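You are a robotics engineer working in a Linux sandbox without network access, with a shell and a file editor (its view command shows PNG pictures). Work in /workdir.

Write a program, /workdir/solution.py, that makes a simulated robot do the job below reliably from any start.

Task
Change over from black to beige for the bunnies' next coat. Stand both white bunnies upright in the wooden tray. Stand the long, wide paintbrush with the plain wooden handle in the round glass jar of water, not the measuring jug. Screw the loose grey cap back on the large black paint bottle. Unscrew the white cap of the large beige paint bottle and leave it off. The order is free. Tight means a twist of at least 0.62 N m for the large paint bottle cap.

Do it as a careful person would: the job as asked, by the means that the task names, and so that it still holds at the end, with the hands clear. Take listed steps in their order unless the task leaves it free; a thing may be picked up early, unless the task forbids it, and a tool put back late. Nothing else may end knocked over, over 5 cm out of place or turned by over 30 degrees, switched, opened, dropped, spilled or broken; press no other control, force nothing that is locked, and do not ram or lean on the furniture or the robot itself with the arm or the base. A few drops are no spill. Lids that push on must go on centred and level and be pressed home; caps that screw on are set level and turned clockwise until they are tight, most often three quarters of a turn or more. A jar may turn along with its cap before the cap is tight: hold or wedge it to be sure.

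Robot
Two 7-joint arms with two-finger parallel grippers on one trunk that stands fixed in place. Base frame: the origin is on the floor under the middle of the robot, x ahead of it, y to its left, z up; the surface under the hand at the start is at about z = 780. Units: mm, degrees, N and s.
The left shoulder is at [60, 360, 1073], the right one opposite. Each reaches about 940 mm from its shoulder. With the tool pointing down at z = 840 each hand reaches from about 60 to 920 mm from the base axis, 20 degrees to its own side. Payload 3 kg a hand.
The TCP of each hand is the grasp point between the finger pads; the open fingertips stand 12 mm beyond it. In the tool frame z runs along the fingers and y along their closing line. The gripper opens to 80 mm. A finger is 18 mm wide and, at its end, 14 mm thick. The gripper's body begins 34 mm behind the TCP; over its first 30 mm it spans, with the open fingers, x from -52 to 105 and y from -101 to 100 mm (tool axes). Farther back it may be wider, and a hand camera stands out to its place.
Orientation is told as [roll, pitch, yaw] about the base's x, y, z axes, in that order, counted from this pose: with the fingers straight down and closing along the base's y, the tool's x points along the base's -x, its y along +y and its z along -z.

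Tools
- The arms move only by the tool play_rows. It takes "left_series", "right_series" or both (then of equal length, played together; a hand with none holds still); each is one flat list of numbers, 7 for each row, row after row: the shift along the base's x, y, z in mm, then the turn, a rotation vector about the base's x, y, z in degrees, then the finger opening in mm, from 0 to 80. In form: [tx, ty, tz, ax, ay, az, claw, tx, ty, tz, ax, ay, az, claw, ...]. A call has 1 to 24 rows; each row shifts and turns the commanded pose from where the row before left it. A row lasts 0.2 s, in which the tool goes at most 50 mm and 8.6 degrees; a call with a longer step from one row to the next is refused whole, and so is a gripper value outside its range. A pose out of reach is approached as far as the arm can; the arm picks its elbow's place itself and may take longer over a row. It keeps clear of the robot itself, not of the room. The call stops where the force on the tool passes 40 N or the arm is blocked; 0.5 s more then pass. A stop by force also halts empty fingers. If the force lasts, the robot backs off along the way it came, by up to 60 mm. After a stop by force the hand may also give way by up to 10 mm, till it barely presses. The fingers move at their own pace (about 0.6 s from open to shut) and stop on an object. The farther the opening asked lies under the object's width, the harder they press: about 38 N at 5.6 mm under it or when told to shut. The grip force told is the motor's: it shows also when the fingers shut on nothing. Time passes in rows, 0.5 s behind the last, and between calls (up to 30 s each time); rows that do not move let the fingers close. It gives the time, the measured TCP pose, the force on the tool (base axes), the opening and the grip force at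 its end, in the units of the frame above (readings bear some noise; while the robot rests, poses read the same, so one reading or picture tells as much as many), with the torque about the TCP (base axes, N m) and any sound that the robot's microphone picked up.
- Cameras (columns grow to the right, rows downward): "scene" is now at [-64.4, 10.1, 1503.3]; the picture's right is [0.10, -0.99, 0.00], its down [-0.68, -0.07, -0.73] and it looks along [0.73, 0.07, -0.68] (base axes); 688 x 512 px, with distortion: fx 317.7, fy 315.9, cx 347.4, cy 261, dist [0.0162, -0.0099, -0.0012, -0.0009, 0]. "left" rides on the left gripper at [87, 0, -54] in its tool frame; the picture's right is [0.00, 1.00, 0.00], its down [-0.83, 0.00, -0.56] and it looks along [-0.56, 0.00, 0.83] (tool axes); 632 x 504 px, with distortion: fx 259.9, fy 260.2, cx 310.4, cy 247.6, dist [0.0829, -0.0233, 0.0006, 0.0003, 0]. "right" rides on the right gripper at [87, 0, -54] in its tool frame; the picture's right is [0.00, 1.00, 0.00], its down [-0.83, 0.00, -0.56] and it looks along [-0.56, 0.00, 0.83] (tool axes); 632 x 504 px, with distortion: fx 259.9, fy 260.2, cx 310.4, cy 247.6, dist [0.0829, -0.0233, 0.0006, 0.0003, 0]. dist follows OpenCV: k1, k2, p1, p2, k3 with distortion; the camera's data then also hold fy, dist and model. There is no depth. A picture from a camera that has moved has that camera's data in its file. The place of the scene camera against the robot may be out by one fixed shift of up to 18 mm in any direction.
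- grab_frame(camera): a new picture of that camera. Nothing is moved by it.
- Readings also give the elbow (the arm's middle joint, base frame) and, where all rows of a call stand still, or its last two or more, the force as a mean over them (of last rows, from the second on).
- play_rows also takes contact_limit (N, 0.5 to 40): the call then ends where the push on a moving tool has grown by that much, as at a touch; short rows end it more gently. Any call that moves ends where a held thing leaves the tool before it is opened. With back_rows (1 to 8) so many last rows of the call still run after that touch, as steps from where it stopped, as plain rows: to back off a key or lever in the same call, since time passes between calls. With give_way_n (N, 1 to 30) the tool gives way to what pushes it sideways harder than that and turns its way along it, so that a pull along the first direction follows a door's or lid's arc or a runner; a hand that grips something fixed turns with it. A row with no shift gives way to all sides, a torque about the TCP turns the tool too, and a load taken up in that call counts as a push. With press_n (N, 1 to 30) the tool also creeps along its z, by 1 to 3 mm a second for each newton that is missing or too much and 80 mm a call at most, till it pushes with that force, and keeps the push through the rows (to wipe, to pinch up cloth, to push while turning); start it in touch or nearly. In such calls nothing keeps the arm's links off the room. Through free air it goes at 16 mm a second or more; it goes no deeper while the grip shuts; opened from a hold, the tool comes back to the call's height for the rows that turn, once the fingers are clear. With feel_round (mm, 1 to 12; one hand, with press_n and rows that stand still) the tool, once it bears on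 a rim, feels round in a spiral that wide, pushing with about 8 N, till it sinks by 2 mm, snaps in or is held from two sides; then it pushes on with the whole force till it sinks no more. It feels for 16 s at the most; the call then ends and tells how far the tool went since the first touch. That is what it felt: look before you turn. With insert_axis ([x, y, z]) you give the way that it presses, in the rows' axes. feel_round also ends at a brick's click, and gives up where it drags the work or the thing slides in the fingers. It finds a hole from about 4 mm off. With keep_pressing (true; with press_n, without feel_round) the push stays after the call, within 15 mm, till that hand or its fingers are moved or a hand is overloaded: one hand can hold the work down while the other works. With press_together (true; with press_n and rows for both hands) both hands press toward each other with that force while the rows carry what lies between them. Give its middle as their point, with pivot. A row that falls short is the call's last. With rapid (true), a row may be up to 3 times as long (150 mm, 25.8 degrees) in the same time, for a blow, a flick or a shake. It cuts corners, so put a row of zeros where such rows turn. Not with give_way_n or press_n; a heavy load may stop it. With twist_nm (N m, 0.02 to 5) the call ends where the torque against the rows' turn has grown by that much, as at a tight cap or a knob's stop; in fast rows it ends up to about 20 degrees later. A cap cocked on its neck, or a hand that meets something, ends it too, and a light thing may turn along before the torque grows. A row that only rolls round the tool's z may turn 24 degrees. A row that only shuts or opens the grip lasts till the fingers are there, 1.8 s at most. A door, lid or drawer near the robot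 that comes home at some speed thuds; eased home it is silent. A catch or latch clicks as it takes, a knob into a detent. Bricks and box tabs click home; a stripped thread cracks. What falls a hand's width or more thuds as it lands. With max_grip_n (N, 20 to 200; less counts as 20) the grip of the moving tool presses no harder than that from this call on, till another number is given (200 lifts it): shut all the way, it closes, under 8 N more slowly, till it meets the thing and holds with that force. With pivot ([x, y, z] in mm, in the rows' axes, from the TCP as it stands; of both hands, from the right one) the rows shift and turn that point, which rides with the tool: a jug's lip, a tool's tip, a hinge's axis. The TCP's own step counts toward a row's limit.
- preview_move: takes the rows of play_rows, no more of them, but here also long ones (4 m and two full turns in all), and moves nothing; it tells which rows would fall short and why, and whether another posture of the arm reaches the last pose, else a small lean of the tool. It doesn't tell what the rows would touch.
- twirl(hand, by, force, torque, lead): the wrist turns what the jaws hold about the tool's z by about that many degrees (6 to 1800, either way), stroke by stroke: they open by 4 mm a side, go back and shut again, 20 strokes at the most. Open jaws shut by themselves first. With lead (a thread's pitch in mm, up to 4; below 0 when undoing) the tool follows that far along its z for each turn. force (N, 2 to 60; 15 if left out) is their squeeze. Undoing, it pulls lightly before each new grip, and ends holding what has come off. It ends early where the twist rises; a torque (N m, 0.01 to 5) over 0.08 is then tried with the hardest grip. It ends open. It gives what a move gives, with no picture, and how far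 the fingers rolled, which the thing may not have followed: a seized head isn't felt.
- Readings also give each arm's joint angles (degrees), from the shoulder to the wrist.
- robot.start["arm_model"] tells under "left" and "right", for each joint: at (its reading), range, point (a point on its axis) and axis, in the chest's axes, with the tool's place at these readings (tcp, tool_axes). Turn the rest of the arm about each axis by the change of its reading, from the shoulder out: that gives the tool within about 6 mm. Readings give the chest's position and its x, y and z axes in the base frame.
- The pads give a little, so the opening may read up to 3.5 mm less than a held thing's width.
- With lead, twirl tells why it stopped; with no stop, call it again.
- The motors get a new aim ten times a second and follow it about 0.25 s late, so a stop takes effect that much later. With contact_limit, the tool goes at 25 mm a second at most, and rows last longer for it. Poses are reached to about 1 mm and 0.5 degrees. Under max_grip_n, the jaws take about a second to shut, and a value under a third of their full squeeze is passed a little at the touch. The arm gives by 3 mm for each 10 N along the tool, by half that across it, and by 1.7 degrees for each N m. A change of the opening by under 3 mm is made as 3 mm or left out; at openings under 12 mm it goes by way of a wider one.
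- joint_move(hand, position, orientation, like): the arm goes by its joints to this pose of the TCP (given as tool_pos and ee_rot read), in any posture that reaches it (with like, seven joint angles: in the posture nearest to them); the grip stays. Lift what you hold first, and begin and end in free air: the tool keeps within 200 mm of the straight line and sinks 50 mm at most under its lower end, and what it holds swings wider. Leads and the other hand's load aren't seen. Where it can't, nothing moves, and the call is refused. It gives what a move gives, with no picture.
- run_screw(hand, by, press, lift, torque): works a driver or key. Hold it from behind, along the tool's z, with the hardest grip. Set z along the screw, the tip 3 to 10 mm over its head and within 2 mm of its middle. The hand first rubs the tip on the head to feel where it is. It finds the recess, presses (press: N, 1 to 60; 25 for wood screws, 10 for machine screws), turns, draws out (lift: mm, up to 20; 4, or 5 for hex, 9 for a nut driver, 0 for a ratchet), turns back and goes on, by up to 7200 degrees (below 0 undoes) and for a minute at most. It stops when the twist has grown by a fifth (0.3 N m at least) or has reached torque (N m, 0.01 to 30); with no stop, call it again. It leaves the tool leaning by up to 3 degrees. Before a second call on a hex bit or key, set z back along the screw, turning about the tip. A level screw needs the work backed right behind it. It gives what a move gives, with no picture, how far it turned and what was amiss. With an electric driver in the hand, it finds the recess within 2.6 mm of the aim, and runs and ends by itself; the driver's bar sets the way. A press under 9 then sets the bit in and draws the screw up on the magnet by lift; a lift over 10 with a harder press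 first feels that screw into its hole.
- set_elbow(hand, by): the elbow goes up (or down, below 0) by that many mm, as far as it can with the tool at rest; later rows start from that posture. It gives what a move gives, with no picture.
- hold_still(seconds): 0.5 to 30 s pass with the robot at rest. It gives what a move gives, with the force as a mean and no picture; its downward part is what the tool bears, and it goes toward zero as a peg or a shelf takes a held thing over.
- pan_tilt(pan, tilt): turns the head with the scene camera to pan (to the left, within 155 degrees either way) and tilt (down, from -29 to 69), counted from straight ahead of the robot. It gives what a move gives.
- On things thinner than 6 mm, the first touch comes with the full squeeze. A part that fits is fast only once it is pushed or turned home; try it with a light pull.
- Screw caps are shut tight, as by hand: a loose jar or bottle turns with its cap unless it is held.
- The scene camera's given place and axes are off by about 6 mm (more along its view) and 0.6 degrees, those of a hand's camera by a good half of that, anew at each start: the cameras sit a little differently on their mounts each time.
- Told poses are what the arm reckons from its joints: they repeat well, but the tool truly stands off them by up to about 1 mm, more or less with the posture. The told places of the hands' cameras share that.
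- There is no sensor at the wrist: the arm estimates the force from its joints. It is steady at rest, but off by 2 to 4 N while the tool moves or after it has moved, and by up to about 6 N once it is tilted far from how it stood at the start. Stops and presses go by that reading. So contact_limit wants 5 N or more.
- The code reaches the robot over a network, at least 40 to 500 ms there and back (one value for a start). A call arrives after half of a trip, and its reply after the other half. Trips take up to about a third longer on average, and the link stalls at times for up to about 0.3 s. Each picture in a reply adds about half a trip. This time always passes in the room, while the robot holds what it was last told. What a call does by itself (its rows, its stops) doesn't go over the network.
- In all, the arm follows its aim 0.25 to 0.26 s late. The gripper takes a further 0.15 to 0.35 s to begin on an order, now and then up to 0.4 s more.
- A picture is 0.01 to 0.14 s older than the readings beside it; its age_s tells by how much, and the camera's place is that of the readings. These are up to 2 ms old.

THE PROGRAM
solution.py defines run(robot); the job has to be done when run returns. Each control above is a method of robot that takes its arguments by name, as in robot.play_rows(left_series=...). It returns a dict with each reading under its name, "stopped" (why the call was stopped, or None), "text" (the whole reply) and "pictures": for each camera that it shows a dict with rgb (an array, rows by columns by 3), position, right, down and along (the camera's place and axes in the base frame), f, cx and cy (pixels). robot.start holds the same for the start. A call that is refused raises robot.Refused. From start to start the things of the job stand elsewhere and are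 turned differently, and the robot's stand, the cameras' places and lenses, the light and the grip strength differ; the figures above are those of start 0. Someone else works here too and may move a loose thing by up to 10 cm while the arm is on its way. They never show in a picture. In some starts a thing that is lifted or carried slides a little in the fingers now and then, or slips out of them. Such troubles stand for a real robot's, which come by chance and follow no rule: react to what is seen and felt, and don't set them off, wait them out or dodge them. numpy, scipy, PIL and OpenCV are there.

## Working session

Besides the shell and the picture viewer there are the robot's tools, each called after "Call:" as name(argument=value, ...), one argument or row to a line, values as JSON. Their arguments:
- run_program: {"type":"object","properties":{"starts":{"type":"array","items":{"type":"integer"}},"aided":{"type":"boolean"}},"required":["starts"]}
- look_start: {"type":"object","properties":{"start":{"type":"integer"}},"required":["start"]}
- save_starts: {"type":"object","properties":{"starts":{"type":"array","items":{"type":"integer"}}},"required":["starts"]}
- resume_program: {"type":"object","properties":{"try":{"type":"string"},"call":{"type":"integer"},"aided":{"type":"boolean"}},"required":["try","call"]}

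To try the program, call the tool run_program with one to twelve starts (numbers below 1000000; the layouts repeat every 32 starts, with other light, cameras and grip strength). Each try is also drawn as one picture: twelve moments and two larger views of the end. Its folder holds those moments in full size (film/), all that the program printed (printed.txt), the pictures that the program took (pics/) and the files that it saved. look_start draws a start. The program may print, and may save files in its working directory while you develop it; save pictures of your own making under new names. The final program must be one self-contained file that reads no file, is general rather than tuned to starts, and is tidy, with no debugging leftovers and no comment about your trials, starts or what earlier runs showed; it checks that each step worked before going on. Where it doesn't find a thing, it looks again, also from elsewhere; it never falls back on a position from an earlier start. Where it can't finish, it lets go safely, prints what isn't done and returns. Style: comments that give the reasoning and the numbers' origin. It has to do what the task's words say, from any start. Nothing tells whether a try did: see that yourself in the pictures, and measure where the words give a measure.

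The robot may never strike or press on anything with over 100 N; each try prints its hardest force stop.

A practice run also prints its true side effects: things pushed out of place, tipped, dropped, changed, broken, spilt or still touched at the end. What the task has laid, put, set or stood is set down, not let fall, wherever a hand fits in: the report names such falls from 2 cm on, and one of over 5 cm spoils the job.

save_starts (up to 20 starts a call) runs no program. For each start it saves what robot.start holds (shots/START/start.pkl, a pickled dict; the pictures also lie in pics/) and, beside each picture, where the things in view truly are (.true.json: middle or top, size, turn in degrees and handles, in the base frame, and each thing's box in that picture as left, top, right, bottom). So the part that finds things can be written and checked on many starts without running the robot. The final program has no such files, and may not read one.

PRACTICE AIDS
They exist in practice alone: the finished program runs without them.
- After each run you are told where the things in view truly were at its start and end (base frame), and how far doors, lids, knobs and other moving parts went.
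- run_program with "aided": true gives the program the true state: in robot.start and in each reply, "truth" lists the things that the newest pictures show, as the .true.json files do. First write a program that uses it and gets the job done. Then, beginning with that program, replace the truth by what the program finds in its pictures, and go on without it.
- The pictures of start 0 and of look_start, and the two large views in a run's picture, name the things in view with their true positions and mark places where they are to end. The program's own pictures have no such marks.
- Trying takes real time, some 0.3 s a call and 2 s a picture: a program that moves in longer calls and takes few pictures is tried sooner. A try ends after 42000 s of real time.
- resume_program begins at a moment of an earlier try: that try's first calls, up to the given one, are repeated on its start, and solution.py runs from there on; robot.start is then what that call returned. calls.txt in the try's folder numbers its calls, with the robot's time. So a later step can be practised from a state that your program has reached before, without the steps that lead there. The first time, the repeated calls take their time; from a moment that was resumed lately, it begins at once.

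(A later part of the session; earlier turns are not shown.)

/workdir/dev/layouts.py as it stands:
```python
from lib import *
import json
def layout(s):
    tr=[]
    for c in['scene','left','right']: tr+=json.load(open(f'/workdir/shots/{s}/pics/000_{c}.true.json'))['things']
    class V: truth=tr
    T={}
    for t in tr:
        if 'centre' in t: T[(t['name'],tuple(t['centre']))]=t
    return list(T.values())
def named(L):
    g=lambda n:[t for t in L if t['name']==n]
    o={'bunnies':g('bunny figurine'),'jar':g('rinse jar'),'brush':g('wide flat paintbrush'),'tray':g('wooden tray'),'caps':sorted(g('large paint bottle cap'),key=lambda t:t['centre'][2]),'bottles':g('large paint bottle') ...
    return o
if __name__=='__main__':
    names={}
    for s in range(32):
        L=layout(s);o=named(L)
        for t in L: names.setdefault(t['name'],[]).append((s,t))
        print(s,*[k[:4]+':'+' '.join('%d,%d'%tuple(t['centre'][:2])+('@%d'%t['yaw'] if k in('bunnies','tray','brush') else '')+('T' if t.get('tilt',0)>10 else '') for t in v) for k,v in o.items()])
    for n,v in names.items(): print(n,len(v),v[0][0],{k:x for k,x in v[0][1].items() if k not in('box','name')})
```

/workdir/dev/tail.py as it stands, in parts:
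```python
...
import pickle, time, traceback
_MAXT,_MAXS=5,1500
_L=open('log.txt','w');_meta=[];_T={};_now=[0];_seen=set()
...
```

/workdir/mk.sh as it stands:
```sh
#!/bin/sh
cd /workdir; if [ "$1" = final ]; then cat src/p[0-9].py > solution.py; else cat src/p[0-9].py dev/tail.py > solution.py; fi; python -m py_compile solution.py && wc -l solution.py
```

```bash
cd /workdir && cat src/p4.py
```

```text
# ------------------------------------------------------------------- planning

HOVER = 55          # a hand comes in and leaves along its fingers for this far
STROKE = 72         # degrees of one turn of the wrist: 24 slow rows
CAP_GRIP = 924      # TCP height for turning a cap, which spans 907 to 931 when it is on
BACK = pose([0, 0, -HOVER])
FACINGS = (DOWN, turn(z=180) @ DOWN)    # the camera on one side of a grasp or on the other

# A tool pose in a thing's own frame. The fingers come in at the opening and should then
# shut to about the width. The cost is in the points that merits() gives.
Grasp = namedtuple("Grasp", "pose opening width cost")
# A way to pick a thing up; tool is the grasp's pose in the base frame.
Choice = namedtuple("Choice", "merit arm grasp tool")


def bunny_grasps(bunny):
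    """Upright: across the head, with the palm just over the ears, or else from nose to tail.

    Lying: round the body, along the axis that it has to be turned about, or else any
    way that gets it out of a corner. Where room is short, the fingers open less.
    """
    ways = []       # tool pose, width and cost
    for facing in FACINGS:
        if bunny.rest:
            rest = BUNNY.rests[bunny.rest]
            axis = np.abs(rest[2, :2]).argmin()
            middle, yaw = apply(rest, [2, 0, 21]), azimuth(rest[:, axis]) + 90
            middle[2] = max(middle[2], 18)
            for lean in range(-60, 61, 5):
                tool = pose(middle, turn(z=yaw) @ turn(y=lean) @ facing)
                ways.append((np.linalg.inv(rest) @ tool, (54, 34)[axis], 0))
            for twist, lean, higher in product(range(-75, 91, 15), (-15, 0, 15), (2, 7)):
                tool = pose(middle + higher * UP, turn(z=yaw + twist) @ turn(y=lean) @ facing)
                ways.append((np.linalg.inv(rest) @ tool, 48, 10 + higher + abs(twist) / 6))
            continue
        for twist, lean, roll in product((-24, -12, 0, 12, 24), range(-30, 31, 15), (-15, 0, 15)):
            tool = pose([-12, 0, 29], turn(z=twist) @ turn(y=lean) @ turn(x=roll) @ facing)
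            ways.append((tool, 26, abs(twist) / 6 + abs(lean) / 6 + abs(roll) / 3))
        # The tail is 14 mm lower than the nose; level fingers would wedge it against the bench.
        for lean in range(-30, 31, 15):
            tool = pose([2, 0, 27], turn(y=14) @ turn(z=90) @ turn(y=lean) @ facing)
            ways.append((tool, 56, 18 + abs(lean) / 6))
    return [Grasp(tool, min(OPEN, width + slack), width, cost + extra)
            for tool, width, cost in ways for slack, extra in ((30, 0), (14, 10))]


def cap_grasps(cap):
    """Across the wall, the fingertips 4 mm above the bench or past the middle of a cap on its side.

    The cap may sit a little off the middle of the 18 mm wide pads. To tip a fallen
    one by a quarter turn, the hand leans by half of that towards its top.
    """
    unrest, height = np.linalg.inv(cap.shape.rests[cap.rest]), 27 if cap.rest == 1 else 16
    grasps, most = [], 60 if cap.rest else 30
    for facing, lean, aside in product(FACINGS, range(-most, most + 1, 6), (-4, 0, 4)):
        tool = pose([aside, 0, height + abs(lean) / 15], turn(y=lean) @ facing)
        cost = abs(aside - 4) / 4 + abs(lean - 48) / 12 if cap.rest else abs(aside) + abs(lean) / 2
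        grasps.append(Grasp(unrest @ tool, 72, 51, cost))
    return grasps


def brush_grasps(_):
    """On the handle, best 165 mm from the tip and so well out of the jar, the camera to its end."""
    return [Grasp(pose([Brush.TIP - reach, 0, 13.5 + abs(lean) / 10], turn(y=lean) @ DOWN), 36,
                  np.interp(reach, [110, 190, 245], [10, 7.5, 4.7]), abs(reach - 165) / 6 + abs(lean) / 3)
            for reach, lean in product(range(65, 246, 10), range(-30, 31, 15))]


def holding_pose(bottle, way):
    """A hand round a bottle's waist, coming from that azimuth with its camera underneath.

    At this height and 20 degrees of dip the camera clears the bench and the palm
    clears the other hand's fingers by about 10 mm each. The TCP stays 5 mm short
    of the axis to keep the palm off the bottle.
    """
    axes = turn(z=way + 180) @ turn(y=-70) @ DOWN
    return pose(bottle.spot + 5 * heading(way) + 93 * UP, axes)


def tray_places(tray, others):
    """Upright poses on the tray's floor, best off its middle so that two bunnies fit."""
    places = []
    for along, across in product((-90, -60, -30, 30, 60, 90), (-16, 0, 16)):
        spot = apply(tray.pose, [along, across, Tray.FLOOR])
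        if all(np.linalg.norm((spot - other.spot)[:2]) > 75 for other in others):
            cost = abs(abs(along) - 60) / 10 + abs(across) / 4
            places += [(pose(spot, turn(z=yaw)), cost) for yaw in range(0, 360, 30)]
    return places


def jar_places(jar):
    """Poses of the brush in the jar, its tip at the foot of the wall.

    It comes to rest on the far lip 34 degrees from the vertical; a little steeper
    keeps it off the lip until it is let go.
    """
    return [(pose(jar.spot, turn(z=way)) @ Brush.standing([26, 0, 8], slope), (66 - slope) / 2)
            for way, slope in product(range(0, 360, 10), (60, 66))]


def spare_places(thing, bench, room, arms):
    """Poses for a thing on bare bench, the nearer to where it is now the better.

    The front of the bench is preferred: farther back lies paper, which looks bare
    but is dragged along by opening fingers.
    """
    spots = np.insert(bench.spots(25), 2, TABLE, axis=1)
    bare = (bench.inset > 60) & (cv2.erode(bench.bare, disc(36)) > 0)
    roomy = room.gaps(np.array([pose(at) for at in spots]), ring(40, 2)) > 12
    spots = spots[bare[cell_of(spots)] & roomy]
    costs = np.linalg.norm(spots - thing.spot, axis=1) / 25 + 20 * (spots[:, 0] > bench.front + 215)
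    chosen = []
    for i in np.argsort(costs):
        if len(chosen) < 24 and all(np.linalg.norm(spots[i] - spots[k]) > 45 for k in chosen):
            chosen.append(i)
    footings = [(pose(spots[i], turn(z=yaw)), costs[i]) for i in chosen for yaw in range(0, 360, 30)]
    if thing.rest:
        return (righting_places if thing.shape is BUNNY else tipping_places)(thing, footings, room, arms)
    under = thing.shape.balls[:, :3] * [1, 1, 0] + 9 * UP
    gaps = room.gaps(np.array([place for place, _ in footings]), under)
    return [(place, cost) for (place, cost), gap in zip(footings, gaps)
            if gap > 12 and bench.inset[cell_of(apply(place, under))].min() > 20]


def halfway_places(footings, rest, onward, room, arms):
    """Poses for a thing still lying, the better the more room they leave for an onward grasp."""
    lying = np.array([footing for footing, _ in footings]) @ rest
    best = np.max([merits(arm, lying @ tool, OPEN, room) for arm in arms for tool in onward], 0)
    return [(place, cost + 30 - max(merit, -60)) for place, (_, cost), merit in zip(lying, footings, best)]


def righting_places(bunny, footings, room, arms):
    """Poses for a lying bunny on the footings.

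    It has to turn by more than the hand can lean without touching the bench, so it
    is set down up to 25 degrees short of upright: it rocks onto its base from 34.
    Failing that it is laid where a hand can lean far over its ears to take it anew.
    """
    hinge, rest = unit(np.cross(bunny.pose[2, :3], UP)), BUNNY.rests[bunny.rest]
    places = [(footing @ pose(17 * np.sin(np.radians(tilt)) * UP, turn(*tilt * hinge)), cost + tilt / 2)
              for footing, cost in footings for tilt in (15, 20, 25)]
    leaning = [grasp.pose for grasp in bunny_grasps(bunny) if not grasp.cost
               and abs(lean_of(-(rest @ grasp.pose)[:3, 2]) @ rest[:3, :3] @ hinge - 50) < 2.5]
    return places + halfway_places(footings, rest, leaning, room, arms)


def tipping_places(cap, footings, room, arms):
    """Poses for a fallen cap. From upside down it goes onto its side, from there onto its rim.

    Onto its rim it settles from a tilt; on its side it has to be set square.
    """
    side = Cap.tipped(90)
    leaning = [np.linalg.inv(side) @ pose(30 * UP, turn(y=48) @ facing) for facing in FACINGS]
    places = [(footing @ Cap.tipped(tilt), cost + tilt / 3)
              for footing, cost in footings for tilt in (0, 12, 24) if cap.rest == 1]
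    return places + halfway_places(footings, side, leaning, room, arms)


def merits(arm, tools, opening, room):
    """Points for each tool pose: for room round the hand and forearm, and for joint travel left.

    A pose that touches something or is nearly out of reach gets minus infinity;
    one with all the room that counts gets nought.
    """
    hand = hand_points(opening)
    gaps, merit = room.gaps(tools, np.vstack([hand, apply(BACK, hand)])), np.full(len(tools), -np.inf)
    free = np.flatnonzero(gaps)
    if len(free):
        aloft = tools[free] @ BACK
        aloft[:, 2, 3] = 1010       # where the hand passes above the bottles
        angles, margins = arm.postures(tools[free])
        margins = np.minimum(margins, arm.postures(aloft)[1] + 5)
        gaps = np.minimum(gaps[free], room.gaps_at(arm.undersides(angles)))
        points = 96 / Room.GAPS[-1] - 96 / np.maximum(gaps, 1) + np.minimum(margins - 25, 0) / 2
        merit[free] = np.where((margins > 8) & (gaps > 0), points, -np.inf)
    for failed in arm.failed:
        merit -= 15 * (np.linalg.norm((tools - failed)[:, :3] * [150, 150, 1, 1], axis=(1, 2)) < 70)
    return merit - np.maximum(0, -arm.side * tools[:, 1, 3]) / 15      # each arm to its own side


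def best_place(arm, places, held, opening, room):
    """The best of places (poses and costs) for a thing held so: its merit and the tool pose."""
    tools = np.array([place for place, _ in places]) @ np.linalg.inv(held)
    merit = merits(arm, tools, opening, room) - [cost for _, cost in places]
    return merit.max(), tools[merit.argmax()]


def choices(arms, thing, grasps, room):
    """A Choice for each arm and grasp, best first."""
    spun, found = thing.pose @ np.array([pose(axes=turn(z=spin)) for spin in thing.shape.spins]), []
    for arm, opening in product(arms, {grasp.opening for grasp in grasps}):
        alike = [grasp for grasp in grasps if grasp.opening == opening]
        tools = np.array([spun @ grasp.pose for grasp in alike])
        table = merits(arm, np.vstack(tools), opening, room).reshape(len(alike), -1)
        found += [Choice(row.max() - grasp.cost, arm, grasp, poses[row.argmax()])
                  for row, grasp, poses in zip(table, alike, tools)]
    return sorted(found, key=lambda choice: -choice.merit)


def best_transfer(ranked, places, room):
    """The one of the ranked choices that does best at both ends, with its merit for both."""
    best, good = Choice(-np.inf, None, None, None), 0
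    cheapest = min((cost for _, cost in places), default=np.inf)
    for merit, arm, grasp, tool in ranked[:80]:
        if merit - cheapest <= best.merit + 2 or good == 12:
            break
        placing = best_place(arm, places, np.linalg.inv(grasp.pose), grasp.opening, room)[0]
        good += placing > -15
        if merit + placing > best.merit:
            best = Choice(merit + placing, arm, grasp, tool)
    return best


def best_hold(arms, bottle, cap, room):
    """The arm that holds a bottle, the arm that turns its cap, and the holder's azimuth.

    If the cap lies on the bench, the turner has to fetch it past the holder.
    """
    best, choice = -np.inf, None
    for holder, turner in (arms, arms[::-1]):
        ways = holder.side * np.arange(15, 181, 7.5)
        holding = np.array([holding_pose(bottle, way) for way in ways])
        turning = [np.array([upright_tool(bottle.spot, CAP_GRIP, way + end) for way in ways])
                   for end in (-STROKE / 2, STROKE / 2)]
        merit = np.min([merits(holder, holding, OPEN, room)]
                       + [merits(turner, tools, OPEN, room) for tools in turning], 0)
        merit -= np.abs(np.abs(ways) - 85) / 8      # straight from the side is the easiest way in
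        links = holder.chain.links(holder.postures(holding)[0])
        if cap:
            turning.append(upright_tool(cap.spot, 800, azimuth(cap.spot - turner.shoulder))[None])
            near = [np.linalg.norm((apply(tool, hand_points(OPEN)) - cap.spot)[:, :2], axis=1).min()
                    for tool in holding]
            merit -= np.maximum(0, np.subtract(150, near)) / 3
        for tools in turning:
            others = turner.chain.links(turner.postures(tools)[0])
            between = np.linalg.norm(links[:, :, None] - others[:, None], axis=3).min((1, 2))
            merit -= np.maximum(0, 170 - between) / 2       # links are some 120 mm thick
        if merit.max() > best:
            best, choice = merit.max(), (holder, turner, ways[merit.argmax()])
    if choice is None:
        raise Trouble("there is no room to hold the bottle")
    return choice
```

```bash
cd /workdir && sed -n 1,270p src/p5.py
```

```text
# -------------------------------------------------------------------- the job

KINDS = {"tray": [TRAY], "jar": [JAR], "brush": [BRUSH], "grey cap": GREY_CAPS, "white cap": WHITE_CAPS,
         "black bottle": [BLACK_OPEN, BLACK_CAPPED], "beige bottle": [BEIGE_CAPPED, BEIGE_OPEN],
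         "first bunny": [BUNNY], "second bunny": [BUNNY]}
BUNNIES = ("first bunny", "second bunny")
TIGHT = 0.9     # N m: the 0.62 asked for and twice the scatter of the torque reading
TRIES = 6       # how often a step is begun before it is given up
# Places and yaws from which the left hand surveys the bench; the right one mirrors them.
# The last looks across, to show the labels of bottles that the others see from straight above.
OUTLOOKS = [(400, 500, 1060, 15), (400, 170, 1060, 0), (640, 170, 1060, 0), (380, 70, 1130, -70)]


class Job:
    def __init__(self, robot):
        self.arms = [Arm(robot, "left"), Arm(robot, "right")]
        self.things = {}        # the latest sighting of each thing that is not in a hand
        self.leads = {}         # other places to look for it
        self.cap_fell = None    # the spot near which the white cap was lost, if it was
        self.bench, self.surveys = None, 0
        self.set_down = []      # where bunnies have been set in the tray
        self.holder = None      # the arm that holds a bottle
        self.screwed, self.tight = 0, False     # how far the grey cap has been turned

    # ------------------------------------------------------------- looking

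    def floor(self, spots):
        """Height of what a thing would stand on at these spots."""
        heights = np.full(len(spots), TABLE)
        if "tray" in self.things:
            inside = np.abs(apply(np.linalg.inv(self.things["tray"].pose), np.c_[spots, heights]))
            heights += Tray.FLOOR * (inside[:, :2] < [140, 65]).all(1)
        return heights

    def find(self, name, views, around=None, reach=125):
        """Sightings of a thing in the views, best first."""
        found = []
        for shape in KINDS[name]:
            carried = isinstance(shape, (Bunny, Cap, Brush))
            floor = self.floor if carried else lambda spots: np.full(len(spots), TABLE)
            spots = self.bench.spots(shape.pitch, around, reach)
            found += search(shape, views, spots, floor, 8 if around is None or reach > 125 else 4)
        for view in views:
            view.maps.clear()       # they are large, and the next thing needs others
        twins = [self.things[other] for other in BUNNIES
                 if name in BUNNIES and other != name and other in self.things]
        return sorted((one for one in found if all(one.gap(twin) > 30 for twin in twins)),
                      key=lambda one: -one.score)

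    def survey(self):
        """Look over the whole bench, from somewhat different angles each time."""
        views, swing = [], (0, 20, -20)[self.surveys % 3]
        if self.bench:
            self.clear_hands()
        for arm in self.arms:
            arm.move(arm.parking)
            arm.straighten()
        for arm in self.arms:
            own = []
            for x, y, z, yaw in OUTLOOKS:
                arm.move(pose([x, y * arm.side, z], turn(z=(yaw + swing) * arm.side) @ turn(y=10) @ DOWN))
                own.append(arm.snap())
            arm.move(arm.parking)
            if not self.surveys:
                arm.mount = calibrate_mount(own)
                for view in own:
                    view.mount = arm.mount
            views += own
        self.bench, self.surveys = Bench(views), self.surveys + 1
        sought = [name for name in KINDS if name != "white cap" or self.cap_fell is not None]
        earlier = {name: [self.things.pop(name)] for name in sought if name in self.things}
        for name in sought:
            # White things are many, so a dropped white cap is sought only round where it fell.
            found = self.find(name, views, self.cap_fell if name == "white cap" else None, 350)
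            self.leads[name] = earlier.get(name, []) + found
            if found and (found[0].sure or name in BUNNIES):
                self.things[name] = found[0]
        self.bench.note_clutter(self.things.values())

    def close_views(self, thing, arm):
        """Three pictures of a thing from just above it, from different sides."""
        line = (thing.spot - arm.shoulder) * [1, 1, 0]
        over = arm.shoulder + unit(line) * np.clip(np.linalg.norm(line), 340, 760)     # in easy reach
        height = max(970, (thing.balls[:, 2] + thing.balls[:, 3]).max() + 70)
        views = []
        for yaw in azimuth(line) + np.array([-55, 0, 55]):
            tool = upright_tool(over - 20 * heading(yaw), height, yaw)
            self.travel(arm, self.lowest_clear(arm, tool, tool, height)[0])
            views.append(arm.snap())
        return views

    def inspect(self, name, arm=None):
        """Look at a thing from close by; if it is not there, follow the other leads."""
        leads, tried = ([self.things[name]] if name in self.things else []) + self.leads[name], []
        while leads and len(tried) < 4:
            lead = leads.pop(0)
            if any(lead.gap(other) < 30 for other in tried):
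                continue
            tried.append(lead)
            free = [one for one in self.arms if one is not self.holder]
            looker = arm or min(free, key=lambda one: np.linalg.norm(one.shoulder - lead.spot))
            found = [one for one in self.find(name, self.close_views(lead, looker), lead.spot) if one.sure]
            near = [one for one in found if one.gap(lead) < 40 and one.score > found[0].score - 0.3]
            if near:
                self.things[name] = near[0]
                return near[0]
            leads = found[:1] + leads
        self.things.pop(name, None)
        raise Trouble(f"the {name} was not found")

    def still_there(self, name, arm):
        """Whether a picture from where the hand is now shows the thing where it was."""
        views, before = [arm.snap()], self.things[name]
        now, shape = polish(before, views), before.shape
        rivals = [one for one in self.find(name, views, before.spot)
                  if one.gap(before) > shape.play and one.edges > now.edges and one.score > now.score]
        return now.gap(before) < shape.play and now.edges > shape.least[1] and not rivals

    # -------------------------------------------------------------- moving

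    def room(self, *without):
        """The room that the things, but for the named ones, and the holding arm leave."""
        others = [thing for name, thing in self.things.items() if name not in without]
        others += [self.holder] if self.holder else []
        return Room(np.maximum(height_map(others), self.bench.clutter))

    def lowest_clear(self, arm, start, goal, lowest):
        """Both poses raised to the lowest level at which the way between them is clear.

        A load is carried low, so that it falls little if it slips. An empty hand
        passes above the bottles, wherever someone may have put them.
        """
        room, points = self.room(), arm.points
        bottom = TABLE + (CLUTTER_HEIGHT + 10 if arm.load else 165)
        for level in range(int(lowest), 1120, 12):
            ends = [raised(end, max(0, level - end[2, 3])) for end in (start, goal)]
            path = arm.path(*ends, 15)
            if (path[:, 2, :3] @ points.T + path[:, 2, 3:]).min() > bottom and room.gaps(path, points).min() >= 18:
                break
        return ends

    def travel(self, arm, goal):
        """Up, across and straight down to a pose, the other arm being out of the way."""
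        for other in self.arms:
            if other not in (arm, self.holder) and apart(other.pose, other.parking) > 20:
                self.travel_alone(other, other.parking)
        self.travel_alone(arm, goal)

    def travel_alone(self, arm, goal):
        start, end = self.lowest_clear(arm, arm.pose, goal, 830)
        step = 25 if arm.load else 40
        if start[2, 3] > arm.pose[2, 3] + 1:
            arm.move(start, step)
        arm.move(end, step)
        arm.straighten()
        if end[2, 3] > goal[2, 3] + 1:
            arm.move(goal, step, contact_limit=10)

    def approach(self, name, plan):
        """Go to the pose that plan() gives, and plan anew if the thing has been moved meanwhile."""
        misled = False      # whether the single picture has proved wrong against three
        for _ in range(4):
            arm, tool, choice = plan()
            self.travel(arm, tool)
            if misled or self.still_there(name, arm):
                return arm, choice
            before = self.things[name]
            misled = self.inspect(name, arm).gap(before) < before.shape.play
        raise Trouble(f"the {name} is not where it seemed to be")

    def pick(self, name, grasps, places, arms):
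        """Pick a thing up so that it can be put at one of the places; returns the arm.

        Where that is too cramped or too far, or the thing has fallen over, it is
        set down on bare bench instead, and None is returned.
        """
        def plan():
            thing, room = self.things[name], self.room(name)
            ranked = choices(arms, thing, grasps(thing), room)
            best = direct = best_transfer(ranked, [] if thing.rest else places(), room)
            if direct.merit < -40:
                aside = best_transfer(ranked, spare_places(thing, self.bench, room, arms), room)
                best = direct if direct.merit > aside.merit - 15 else aside
            if best.arm is None:
                raise Trouble(f"there is no room to grasp the {name}")
            best.arm.grip(best.grasp.opening)
            return best.arm, best.tool @ BACK, (best.grasp, best.tool, best is direct)

        arm, (grasp, tool, direct) = self.approach(name, plan)
        arm.move(tool, 5, contact_limit=8)
        width = arm.grip(0)
        if abs(width - grasp.width) > 2 + 0.25 * grasp.width:
            raise Trouble(f"the {name} is not in the fingers as it should be")
        thing = self.things.pop(name)
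        arm.load = Load(thing.shape, tool @ np.linalg.inv(grasp.pose), arm.pose, width, grasp.opening)
        # Paper may cling to a bunny's base. Raised straight up, it drops back where it lay.
        arm.move(raised(arm.pose, 130 if thing.shape is BUNNY else 25), 6)
        if direct:
            return arm
        self.put_aside(arm, name, thing)
        self.inspect(name)
        return None

    def fetch(self, name, grasps, places, arms):
        """Pick a thing up, after righting or moving it if need be; returns the arm."""
        for _ in range(4):
            arm = self.pick(name, grasps, places, arms)
            if arm:
                return arm
        raise Trouble(f"no good hold on the {name} was found")

    def upright_cap(self, name):
        """Look at a loose cap, and turn it back onto its rim if it has fallen otherwise."""
        self.inspect(name)
        for _ in range(5):
            if not self.things[name].rest:
                return self.things[name]
            self.pick(name, cap_grasps, list, self.arms)
        raise Trouble(f"the {name} could not be turned upright")

    def place_for(self, arm, places):
        """The tool pose that puts the load at the best of the places.

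        The hold is never quite the planned one, so 2 mm of height are granted if need be.
        """
        for slack in (0, 2):
            merit, tool = best_place(arm, [(raised(place, slack), cost) for place, cost in places],
                                     arm.load.pose, arm.load.opening, self.room())
            if merit > -np.inf:
                return raised(tool, -slack)
        raise Trouble("there is no room to set the load down")

    def lower(self, arm, tool, early):
        """Lower the load until it touches, which may be at most so many mm above the pose."""
        touched = arm.feel(raised(tool, -12), 1.6, contact_limit=6)
        if not touched or arm.pose[2, 3] > tool[2, 3] + early:
            raise Trouble("the load did not touch down where it should")

    def let_go(self, arm, name):
        """Open, note where the thing has been left, and draw back along the fingers."""
        load = arm.load
        left = arm.pose @ load.pose
        rest = int(np.argmax([way[2, :3] @ left[2, :3] for way in load.shape.rests]))
        footing = left @ np.linalg.inv(load.shape.rests[rest])
        spot = [*footing[:2, 3], self.floor(footing[None, :2, 3])[0]]
        self.things[name] = Sighting(load.shape, spot, azimuth(footing[:, 0]), rest)
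        arm.grip(load.opening)
        arm.move(arm.pose @ BACK, 12)

    def put_aside(self, arm, name, thing):
        """Set the load down on bare bench near where the thing was."""
        tool = self.place_for(arm, spare_places(thing, self.bench, self.room(), self.arms))
        self.travel(arm, raised(tool, 32))
        self.lower(arm, tool, 30)
        self.let_go(arm, name)

    def retire(self, arm):
        """Put back what an arm holds, open its fingers and park it."""
        if arm.load:
            origin = arm.load.origin
            if apart(arm.pose, origin) > 5:
                self.travel_alone(arm, raised(origin, 32))
            arm.feel(raised(origin, -10), 1.6, contact_limit=6)
        if arm.pose[2, 3] < 965:
            arm.grip(min(OPEN, arm.read("opening") + 30))
            arm.feel(arm.pose @ BACK, 12)
        self.holder = None if arm is self.holder else self.holder
        try:
```

```bash
cd /workdir && sed -n 271,530p src/p5.py; cat dev/plan2.py; cat dev/sum.sh; ls runs | tail -20
```

```text
            self.travel_alone(arm, arm.parking)
        except Trouble:     # a joint is at its limit; high up there is room to swing the arm round
            arm.feel(raised(arm.pose, 1100 - arm.pose[2, 3]), 20)
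            arm.swing(raised(arm.parking, 40), arm.postures(arm.parking[None])[0][0])
        arm.grip(OPEN)

    def clear_hands(self):
        """The holder leaves last: the other hand is above it."""
        for arm in sorted(self.arms, key=lambda one: one is self.holder):
            self.retire(arm)

    # --------------------------------------------------------------- steps
    # Each looks first, does nothing if it is done already, and returns whether it was.

    def in_tray(self, name):
        """Whether a bunny stands in the tray, and was set there rather than fell there."""
        bunny = self.things[name]
        inside = np.abs(apply(np.linalg.inv(self.things["tray"].pose), bunny.spot))
        return (not bunny.rest and (inside[:2] < [120, 45]).all()
                and any(bunny.gap(left) < 30 for left in self.set_down))

    def stand_bunnies(self):
        for name in ("tray", *BUNNIES):
            self.inspect(name)

        def hardship(name):
            """The freer or nearer one goes first and is then out of the other's way."""
            bunny = self.things[name]
            merit = choices(self.arms, bunny, bunny_grasps(bunny), self.room(name))[0].merit
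            return bunny.gap(self.things["tray"]) / 30 + 20 * (bunny.rest > 0) - merit

        todo = [name for name in BUNNIES if not self.in_tray(name)]
        for name in sorted(todo, key=hardship):
            twin = BUNNIES[name == BUNNIES[0]]

            def places():
                return tray_places(self.things["tray"], [self.things[twin]])

            def plan():
                tool = self.place_for(arm, places())
                return arm, raised(tool, 50), tool

            arm = self.fetch(name, bunny_grasps, lambda: [] if self.things[name].rest else places(), self.arms)
            _, tool = self.approach("tray", plan)
            arm.move(raised(tool, 26), 5, contact_limit=8)
            self.lower(arm, tool, 12)       # the rim is 16 mm above the floor
            self.let_go(arm, name)
            self.set_down.append(self.things[name])
            self.retire(arm)
        return not todo

    def take_hold(self, name, cap=None):
        """Hold a bottle from the side; returns the other arm and the holder's azimuth."""
        def plan():
            holder, turner, way = best_hold(self.arms, self.things[name], cap, self.room(name))
            return holder, holding_pose(self.things[name], way) @ BACK, (turner, way)

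        holder, (turner, way) = self.approach(name, plan)
        holder.move(holding_pose(self.things[name], way), 5, contact_limit=8)
        if abs(holder.grip(0) - 48) > 5:
            raise Trouble(f"the {name} is not in the fingers as it should be")
        self.holder, views = holder, []
        for end in (-STROKE / 2, STROKE / 2):       # the fingers may have shifted it a little
            self.travel(turner, upright_tool(self.things[name].spot, 1000, way + end))
            views.append(turner.snap())
        self.things[name] = polish(self.things[name], views)
        return turner, way

    def regrip(self, arm, bottle, way, sense):
        """Take a cap on its bottle anew for a stroke in that sense; returns the idle torque.

        The torque reading includes the joint's friction, so it is taken after a short
        run in the sense of the stroke. The fingers stay within 40 degrees of square
        to the holding hand; at about 50 they would meet it.
        """
        arm.grip(64)
        arm.move(upright_tool(bottle.spot, CAP_GRIP, way - sense * (STROKE / 2 + 3)))
        arm.twist(6 * sense, 2)
        idle = arm.read("torque")[2]
        if abs(arm.grip(0) - 51) > 4:
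            raise Trouble("the cap is not in the fingers as it should be")
        return idle

    def screw_tight(self, arm, bottle, way):
        """Turn the cap until it resists, then from a fresh grip in small steps until it is tight."""
        idles, resists = [], False
        for _ in range(16):
            idles.append(self.regrip(arm, bottle, way, -1))
            if not resists:
                # Sinking by 2 mm presses the cap onto its thread with some 6 N.
                turned, resists = arm.twist(-STROKE, 24, sink=2, twist_nm=0.6)
                self.screwed -= turned
                continue
            # The hands give by 4 degrees for each N m, and at some angles the bottle
            # slips in its holder for up to 15 degrees.
            for step in range(16):
                self.screwed -= arm.twist(-1.5, 1, sink=0 if step else 4)[0]
                if arm.read("torque")[2] - np.median(idles) > TIGHT:
                    if self.screwed > 250:      # the thread takes nearly a full turn
                        return
                    self.unscrew(arm, bottle, way, self.screwed + STROKE)   # cocked: let it drop level
                    self.screwed = 0
                    break
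            resists = False
        raise Trouble("the grey cap did not get tight")

    def unscrew(self, arm, bottle, way, degrees):
        """Turn a cap back by at least so much, slowly in the stroke that loosens it."""
        for stroke in range(int(np.ceil(degrees / STROKE))):
            self.regrip(arm, bottle, way, 1)
            arm.twist(STROKE, 9 if stroke else 24)

    def cap_at_hand(self):
        """The loose grey cap; if the holding arm would cover it, it is first moved across."""
        bottle, cap = self.things["black bottle"], self.upright_cap("grey cap")
        _, turner, _ = best_hold(self.arms, bottle, cap, self.room("black bottle"))
        if turner.side * (cap.spot[1] - bottle.spot[1]) > -20:
            return cap
        across = Sighting(cap.shape, bottle.spot + [-150, 150 * turner.side, 0])
        places = spare_places(across, self.bench, self.room("grey cap"), self.arms)
        self.put_aside(self.fetch("grey cap", cap_grasps, lambda: places, self.arms), "grey cap", across)
        return self.inspect("grey cap")

    def close_black(self):
        bottle = self.inspect("black bottle")
        capped = bottle.shape is BLACK_CAPPED
        if capped and self.tight:
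            return True
        turner, way = self.take_hold("black bottle", None if capped else self.cap_at_hand())
        bottle = self.things["black bottle"]
        if capped:
            turner.move(upright_tool(bottle.spot, CAP_GRIP, way + STROKE / 2), 5, contact_limit=8)
        else:
            self.screwed, self.tight = 0, False
            above = [(pose(bottle.spot + 220 * UP, turn(z=yaw)), 0) for yaw in range(0, 360, 30)]
            self.fetch("grey cap", cap_grasps, lambda: above, [turner])
            # A cap rests on the start of the thread 130 mm up, or 13 mm higher on the lip.
            held = np.linalg.inv(turner.load.pose)
            tool = pose(bottle.spot + 130 * UP, turn(z=way - azimuth(held[:3, 1]) + 90)) @ held
            self.travel(turner, raised(tool, 32))
            self.lower(turner, tool, 22)
            if turner.pose[2, 3] > tool[2, 3] + 5:      # it has only 1.5 mm of play
                turner.play([[0] * 6] * 5, press_n=10, feel_round=5)
            if turner.pose[2, 3] > tool[2, 3] + 8:
                raise Trouble("the grey cap did not go onto the neck")
        self.things["black bottle"] = Sighting(BLACK_CAPPED, bottle.spot)
        self.screw_tight(turner, bottle, way)
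        self.tight = True
        self.clear_hands()
        return False

    def open_beige(self):
        if self.inspect("beige bottle").shape is BEIGE_OPEN:
            if self.cap_fell is not None:
                self.upright_cap("white cap")
            self.cap_fell = None
            return True
        turner, way = self.take_hold("beige bottle")
        bottle = self.things["beige bottle"]
        turner.move(upright_tool(bottle.spot, CAP_GRIP, way - STROKE / 2), 5, contact_limit=8)
        # The thread is a turn and a quarter long; from then on a light pull tells if it is off.
        for degrees in (500, 140, 140, 280):
            self.unscrew(turner, bottle, way, degrees)
            on = turner.pose
            if not turner.feel(raised(on, 14), 2, contact_limit=10):
                break
        else:
            raise Trouble("the white cap did not come off")
        cap = Sighting(WHITE_CAPS[0], bottle.spot + (turner.pose[2, 3] - on[2, 3] + 130) * UP)
        turner.load = Load(cap.shape, cap.pose, turner.pose, 51, 72)
        turner.load.origin = raised(on, 2)
        self.things["beige bottle"] = Sighting(BEIGE_OPEN, bottle.spot)
        try:
            turner.move(raised(on, 45), 6)
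            self.put_aside(turner, "white cap", cap)
        except Trouble:
            self.cap_fell = np.r_[turner.pose[:2, 3], TABLE]
            self.things["white cap"] = Sighting(cap.shape, self.cap_fell)
            raise
        self.clear_hands()
        return False

    def brush_stands(self):
        """Whether the brush is seen to stand in the jar."""
        wet = self.things["wet brush"]
        arm = min(self.arms, key=lambda one: np.linalg.norm(one.shoulder - wet.spot))
        views = self.close_views(wet, arm)
        jars = [jar for jar in self.find("jar", views, wet.spot) if jar.sure]
        guess = Sighting(WET_BRUSH, jars[0].spot if jars else wet.spot)
        self.things["wet brush"] = polish(best_near(guess, views, 6, 3, Brush.yaws, [0]), views)
        return self.things["wet brush"].sure

    def stand_brush(self):
        if "wet brush" in self.things and self.brush_stands():
            return True
        self.things.pop("wet brush", None)
        self.inspect("jar")
        self.inspect("brush")
        arm = self.fetch("brush", brush_grasps, lambda: jar_places(self.things["jar"]), self.arms)

        def plan():
            """The hand hides the jar once the brush is steep, so it looks first with the brush level."""
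            tool = self.place_for(arm, jar_places(self.things["jar"]))
            level = turn(z=azimuth((tool @ arm.load.pose)[:3, 0])) @ arm.load.pose[:3, :3].T
            return arm, pose(self.things["jar"].spot + 195 * UP, level), tool

        _, tool = self.approach("jar", plan)
        along = (tool @ arm.load.pose)[:3, 0]
        # The tip goes in down the jar's middle and then along the brush to the wall.
        middle = pose(-26 * along / np.linalg.norm(along[:2])) @ tool
        self.travel(arm, raised(middle, 65))
        arm.move(middle, 5, contact_limit=6)
        arm.feel(tool, 2, contact_limit=6)
        if np.linalg.norm((arm.pose - tool)[:3, 3]) > 20:
            raise Trouble("the brush did not go into the jar")
        arm.grip(arm.load.opening)
        self.things["wet brush"] = Sighting(WET_BRUSH, self.things["jar"].spot, azimuth(along))
        arm.move(arm.pose @ BACK, 12)
        self.retire(arm)
        return False


def run(robot):
    job = Job(robot)
    # Low things first; the brush comes last because it then stands in the arms' way.
    steps = {"standing the bunnies in the tray": job.stand_bunnies,
             "screwing the grey cap onto the black bottle": job.close_black,
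             "taking the white cap off the beige bottle": job.open_beige,
             "standing the brush in the jar": job.stand_brush}
    queue, undone, tries, lost = list(steps), [], dict.fromkeys(steps, 0), True
    while queue:
        title = queue.pop(0)
        try:
            if lost:
                job.survey()
            lost = False
            if steps[title]():
                continue
            queue.append(title)     # it counts as done only once a fresh look has shown that
        except (Trouble, robot.Refused) as trouble:
            print(f"While {title}: {trouble}.")
            queue.insert(0, title)
            lost = True
        tries[title] += 1
        if tries[title] == TRIES:
            queue.remove(title)
            undone.append(title)
    with suppress(Trouble, robot.Refused):
        job.clear_hands()
    print("Not done: " + "; ".join(undone) + "." if undone else "All done.")
from plan import *
def clear(W,C,n):
    others=height_map([v for m,v in W.items() if m!=n]+[C])
    me=np.uint8(height_map([W[n]])>0)
    return not (cv2.dilate(me,disc(15))&(others>0)).any() and W[n].spot[0]>W['black'].spot[0]-300-(0 if n!='black' else 999)
def job(s,rng=None):
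    arms,W,C=world(s);out=[];k=W['black'].spot-[577,-98,0];B=FB(k);B.front=k[0]+220
    if 'tray' not in W: W['tray']=Sighting(TRAY,W['black'].spot+[-200,450,0],90)
    if rng:
        for n in rng.permutation(list(W))[:3]:
            old=W[n]
            for _ in range(20):
                W[n]=Sighting(old.shape,old.spot+rng.uniform(30,100)*heading(rng.uniform(0,360)),old.yaw+rng.uniform(-20,20),old.rest)
                if clear(W,C,n): break
            else: W[n]=old
    holder=[]
    room=lambda *ex:Room(height_map([v for n,v in W.items() if n not in ex]+[C]+holder))
    def fetch(n,G,P,A):
        for _ in range(4):
            R=room(n);rk=ranked_grasps(A,W[n],G(W[n]),R);Q=P();m,arm,g=best_grasp(rk,Q,R);direct=m>-40
            if not direct:
                Q2=spare_places(W[n],B,R,A);o=best_grasp(rk,Q2,R);direct=m>o[0]-15
                if not direct: (m,arm,g),Q=o,Q2
            if arm is None: out.append(n+' NONE');return
            p=best_place(arm,Q,np.linalg.inv(g.pose),g.opening,R)[1]@np.linalg.inv(g.pose);sh=W[n].shape
            out.append('%s %.0f%s%s'%(n,m,arm.name[0],'' if direct else '*'))
            rest=int(np.argmax([w[2,:3]@p[2,:3] for w in sh.rests]));f=p@np.linalg.inv(sh.rests[rest]);W[n]=Sighting(sh,[*f[:2,3],780],azimuth(f[:,0]),rest)
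            if direct: return
        out.append(n+' NONE4')
    for n in('b0','b1'): fetch(n,bunny_grasps,lambda:[] if W[n].rest else tray_places(W['tray'],[v for m,v in W.items() if m in('b0','b1') and m!=n]),arms)
    for n in('black','beige'):
        try: h,t,way=best_hold(arms,W[n],W['cap'] if n=='black' else None,room(n))
        except Trouble: out.append(n+' NONE');W.pop('cap',0);continue
        tool=holding_pose(W[n],way);out.append('%s %d g%d m%d'%(n,way,room(n).gaps(tool[None],hand_points(80))[0],h.postures(tool[None])[1][0]))
        class H: balls=[(*p,8) for p in apply(tool,hand_points(48))]+[(*p,60) for p in h.chain.links(h.postures(tool[None])[0])[0][:-1]]
        holder.append(H)
        if n=='black':
            fetch('cap',cap_grasps,lambda:[(pose(W[n].spot+220*UP,turn(z=y)),0) for y in range(0,360,30)],[t]);W.pop('cap')
        else:
            cap=Sighting(WHITE_CAP,W[n].spot+130*UP);R=room();m,tl=best_place(t,spare_places(cap,B,R,arms),np.linalg.inv(upright_tool(cap.spot,CAP_GRIP,0))@cap.pose,72,R)
            out.append('wcap %.0f'%m if m>-999 else 'wcap NONE');W['wcap']=Sighting(WHITE_CAP,[*tl[:2,3],780])
        holder.clear()
    fetch('brush',brush_grasps,lambda:jar_places(W['jar']),arms)
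    return out,W
if __name__=='__main__':
    for s in range(int(sys.argv[1]),int(sys.argv[2])):
        print(s,' | '.join(job(s%32,np.random.default_rng(s) if s>=32 else None)[0]),flush=True)
#!/bin/sh
# short summary of runs
for d in "$@"; do echo "== $d $(tail -2 $d/printed.txt | tr '\n' ' ')"; grep -E "SLID|TROUBLE|still .* False|wet |held|lowered|grasp -([2-9][0-9]|inf)|sank|leant|hardest" $d/log.txt | sed -e 's/ q .*//' -e 's/; the commanded.*//' | cut -c1-200; grep "twist -1.5" $d/log.txt | awk '{printf "%s ", $6} END {print ""}'; done
027_start132
027_start133
027_start134
027_start75
027_start91
027_start92
027_start93
027_start96
028_start133
029_start133
030_start136
030_start138
030_start142
030_start148
030_start149
030_start151
030_start155
030_start157
030_start164
030_start165
```

```bash
cd /workdir && sed -i 's/_MAXT,_MAXS=5,1500/_MAXT,_MAXS=9,2500/' dev/tail.py && ./mk.sh && for d in runs/030*; do echo "== $d"; tail -5 $d/printed.txt; done; ls runs/030_start136; cat dev/plan.py | head -60
```

```text
1731 solution.py
== runs/030_start136
t130 [574. 117.] 25:9
t193 [587.  52.] 25:9
time 227 cpu 40 pictures 21
== runs/030_start138
t126 [699. 178.] 25:9
the load slid half out of the left hand
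t333 [650.  -9.] 25:9
time 370 cpu 73 pictures 39
== runs/030_start142
t138 [612.  98.] 25:7
t196 [771. -39.] 25:9
time 230 cpu 40 pictures 21
== runs/030_start148
t126 [615. 149.] 25:9
t181 [758. 123.] 25:9
time 212 cpu 40 pictures 21
== runs/030_start149
t123 [579. 294.] 25:9
t173 [664. 104.] 25:9
time 204 cpu 40 pictures 21
== runs/030_start151
t129 [501. 157.] 25:9
t182 [628.  72.] 25:9
time 211 cpu 43 pictures 21
== runs/030_start155
t116 [680. 229.] 25:9
t171 [767. 219.] 25:9
time 203 cpu 37 pictures 21
== runs/030_start157
t127 [572. 206.] 25:9
t186 [716. 120.] 25:9
time 220 cpu 40 pictures 21
== runs/030_start164
t126 [689. 256.] 25:9
t183 [715. 121.] 25:9
time 213 cpu 37 pictures 21
== runs/030_start165
t123 [513. 275.] 25:27 35:37 45:11
t234 [425. 171.] 25:11
time 265 cpu 49 pictures 25
calls.txt
film
film.png
log.txt
meta.pkl
pics
printed.txt
solution.py
from lib import *
from layouts import layout,named
class FakeRobot:
    def __init__(s,st): s.start=st
def world(s):
    L=layout(s);o=named(L);st=pickle.load(open(f'/workdir/shots/{s}/start.pkl','rb'))
    arms=[Arm(FakeRobot(st),h) for h in('left','right')]
    at=lambda t:[*t['centre'][:2],780]
    br=o['brush'][0];k=np.array(at(br))-[535,-306,780]
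    W={'brush':Sighting(BRUSH,at(br),br['yaw']),'jar':Sighting(JAR,at(o['jar'][0])),'cap':Sighting(GREY_CAP,k+[420,-200,780]),'black':Sighting(BLACK_OPEN,k+[577,-98,780])}
    W['beige']=Sighting(BEIGE_CAPPED,at(max(o['bottles'],key=lambda t:np.linalg.norm(at(t)-W['black'].spot))))
    for i,b in enumerate(o['bunnies']): W['b%d'%i]=Sighting(BUNNY,at(b),b['yaw']+5,1 if b['tilt']>10 else 0)
    if o['tray']: W['tray']=Sighting(TRAY,at(o['tray'][0]),o['tray'][0]['yaw'])
    elif s in TR: W['tray']=Sighting(TRAY,[*TR[s][:2],780],TR[s][2])
    class C: balls=[(*(k+[x,y,780+38-r]),r) for x,y,r in[(625,-320,36),(645,-245,36),(663,-168,36),(600,445,75)]]
    return arms,W,C
TR={}
for r in RUNS:
    t=[t for p in pickle.load(open(r+'/meta.pkl','rb')) for t in p['truth'] if t['name']=='wooden tray' and 'centre' in t][0];TR[int(r.split('start')[1])]=[*t['centre'][:2],t['yaw']]
class FB(Bench):
    def __init__(s,k):
        top=np.zeros(CELLS,np.uint8);a=cell_of(k+[230,-700,0]);b=cell_of(k+[850,800,0]);top[a[0]:b[0],a[1]:b[1]]=1;s.bare=top;s.inset=cv2.distanceTransform(top,cv2.DIST_L2,5)*CELL
if __name__=='__main__':
  for s in (map(int,sys.argv[1:]) if sys.argv[1:] else range(32)):
    arms,W,C=world(s);t0=time.time();out=[];B=FB(W['black'].spot-[577,-98,0])
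    room=lambda *ex:Room(height_map([v for n,v in W.items() if n not in ex]+[C]))
    def desc(arm,tool,op,R): return '%s g%d m%d'%(arm.name[0],R.gaps(tool[None],hand_points(op))[0],arm.postures(tool[None])[1][0])
    tray=W.get('tray') or Sighting(TRAY,W['black'].spot+[-200,450,0],90)
    for n in('b0','b1'):
        R=room(n);P=spare_places(W[n],B,R) if W[n].rest else tray_places(tray,[v for m,v in W.items() if m in('b0','b1') and m!=n])
        m,arm,g=best_grasp(arms,W[n],bunny_grasps(W[n]),P,R)
        if arm is None: out.append(n+' NONE');continue
        _,tool=best_place(arm,P,np.linalg.inv(g.pose),g.opening,R)
        p=tool@np.linalg.inv(g.pose)
        if W[n].rest: print(arm.coordinates(W[n].pose@g.pose),arm.coordinates(tool),lean_of(p[:3,2]),p[:3,3])
        out.append('%s %.0f %s'%(n,m,arm.name[0]))
        W[n]=Sighting(BUNNY,p[:3,3],azimuth(p[:3,0]))
    for n in('black','beige'):
        R=room(n,*(['cap'] if n=='beige' else []));h,t,way=best_hold(arms,W[n],W['cap'] if n=='black' else None,R);tool=holding_pose(W[n],way)
        out.append('%s %d %s'%(n,way,desc(h,tool,80,R)))
    R=room('brush','cap');P=jar_places(W['jar']);m,arm,g=best_grasp(arms,W['brush'],brush_grasps(0),P,R)
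    out.append('br %.0f reach %d'%(m,130-g.pose[0,3]))
    if m<-25: out.append('relay %.0f'%best_grasp(arms,W['brush'],brush_grasps(0),spare_places(W['brush'],B,R),R)[0])
    print(s,'T' if 'tray' in W else '-',' | '.join(out),'%.0fs'%(time.time()-t0))
```

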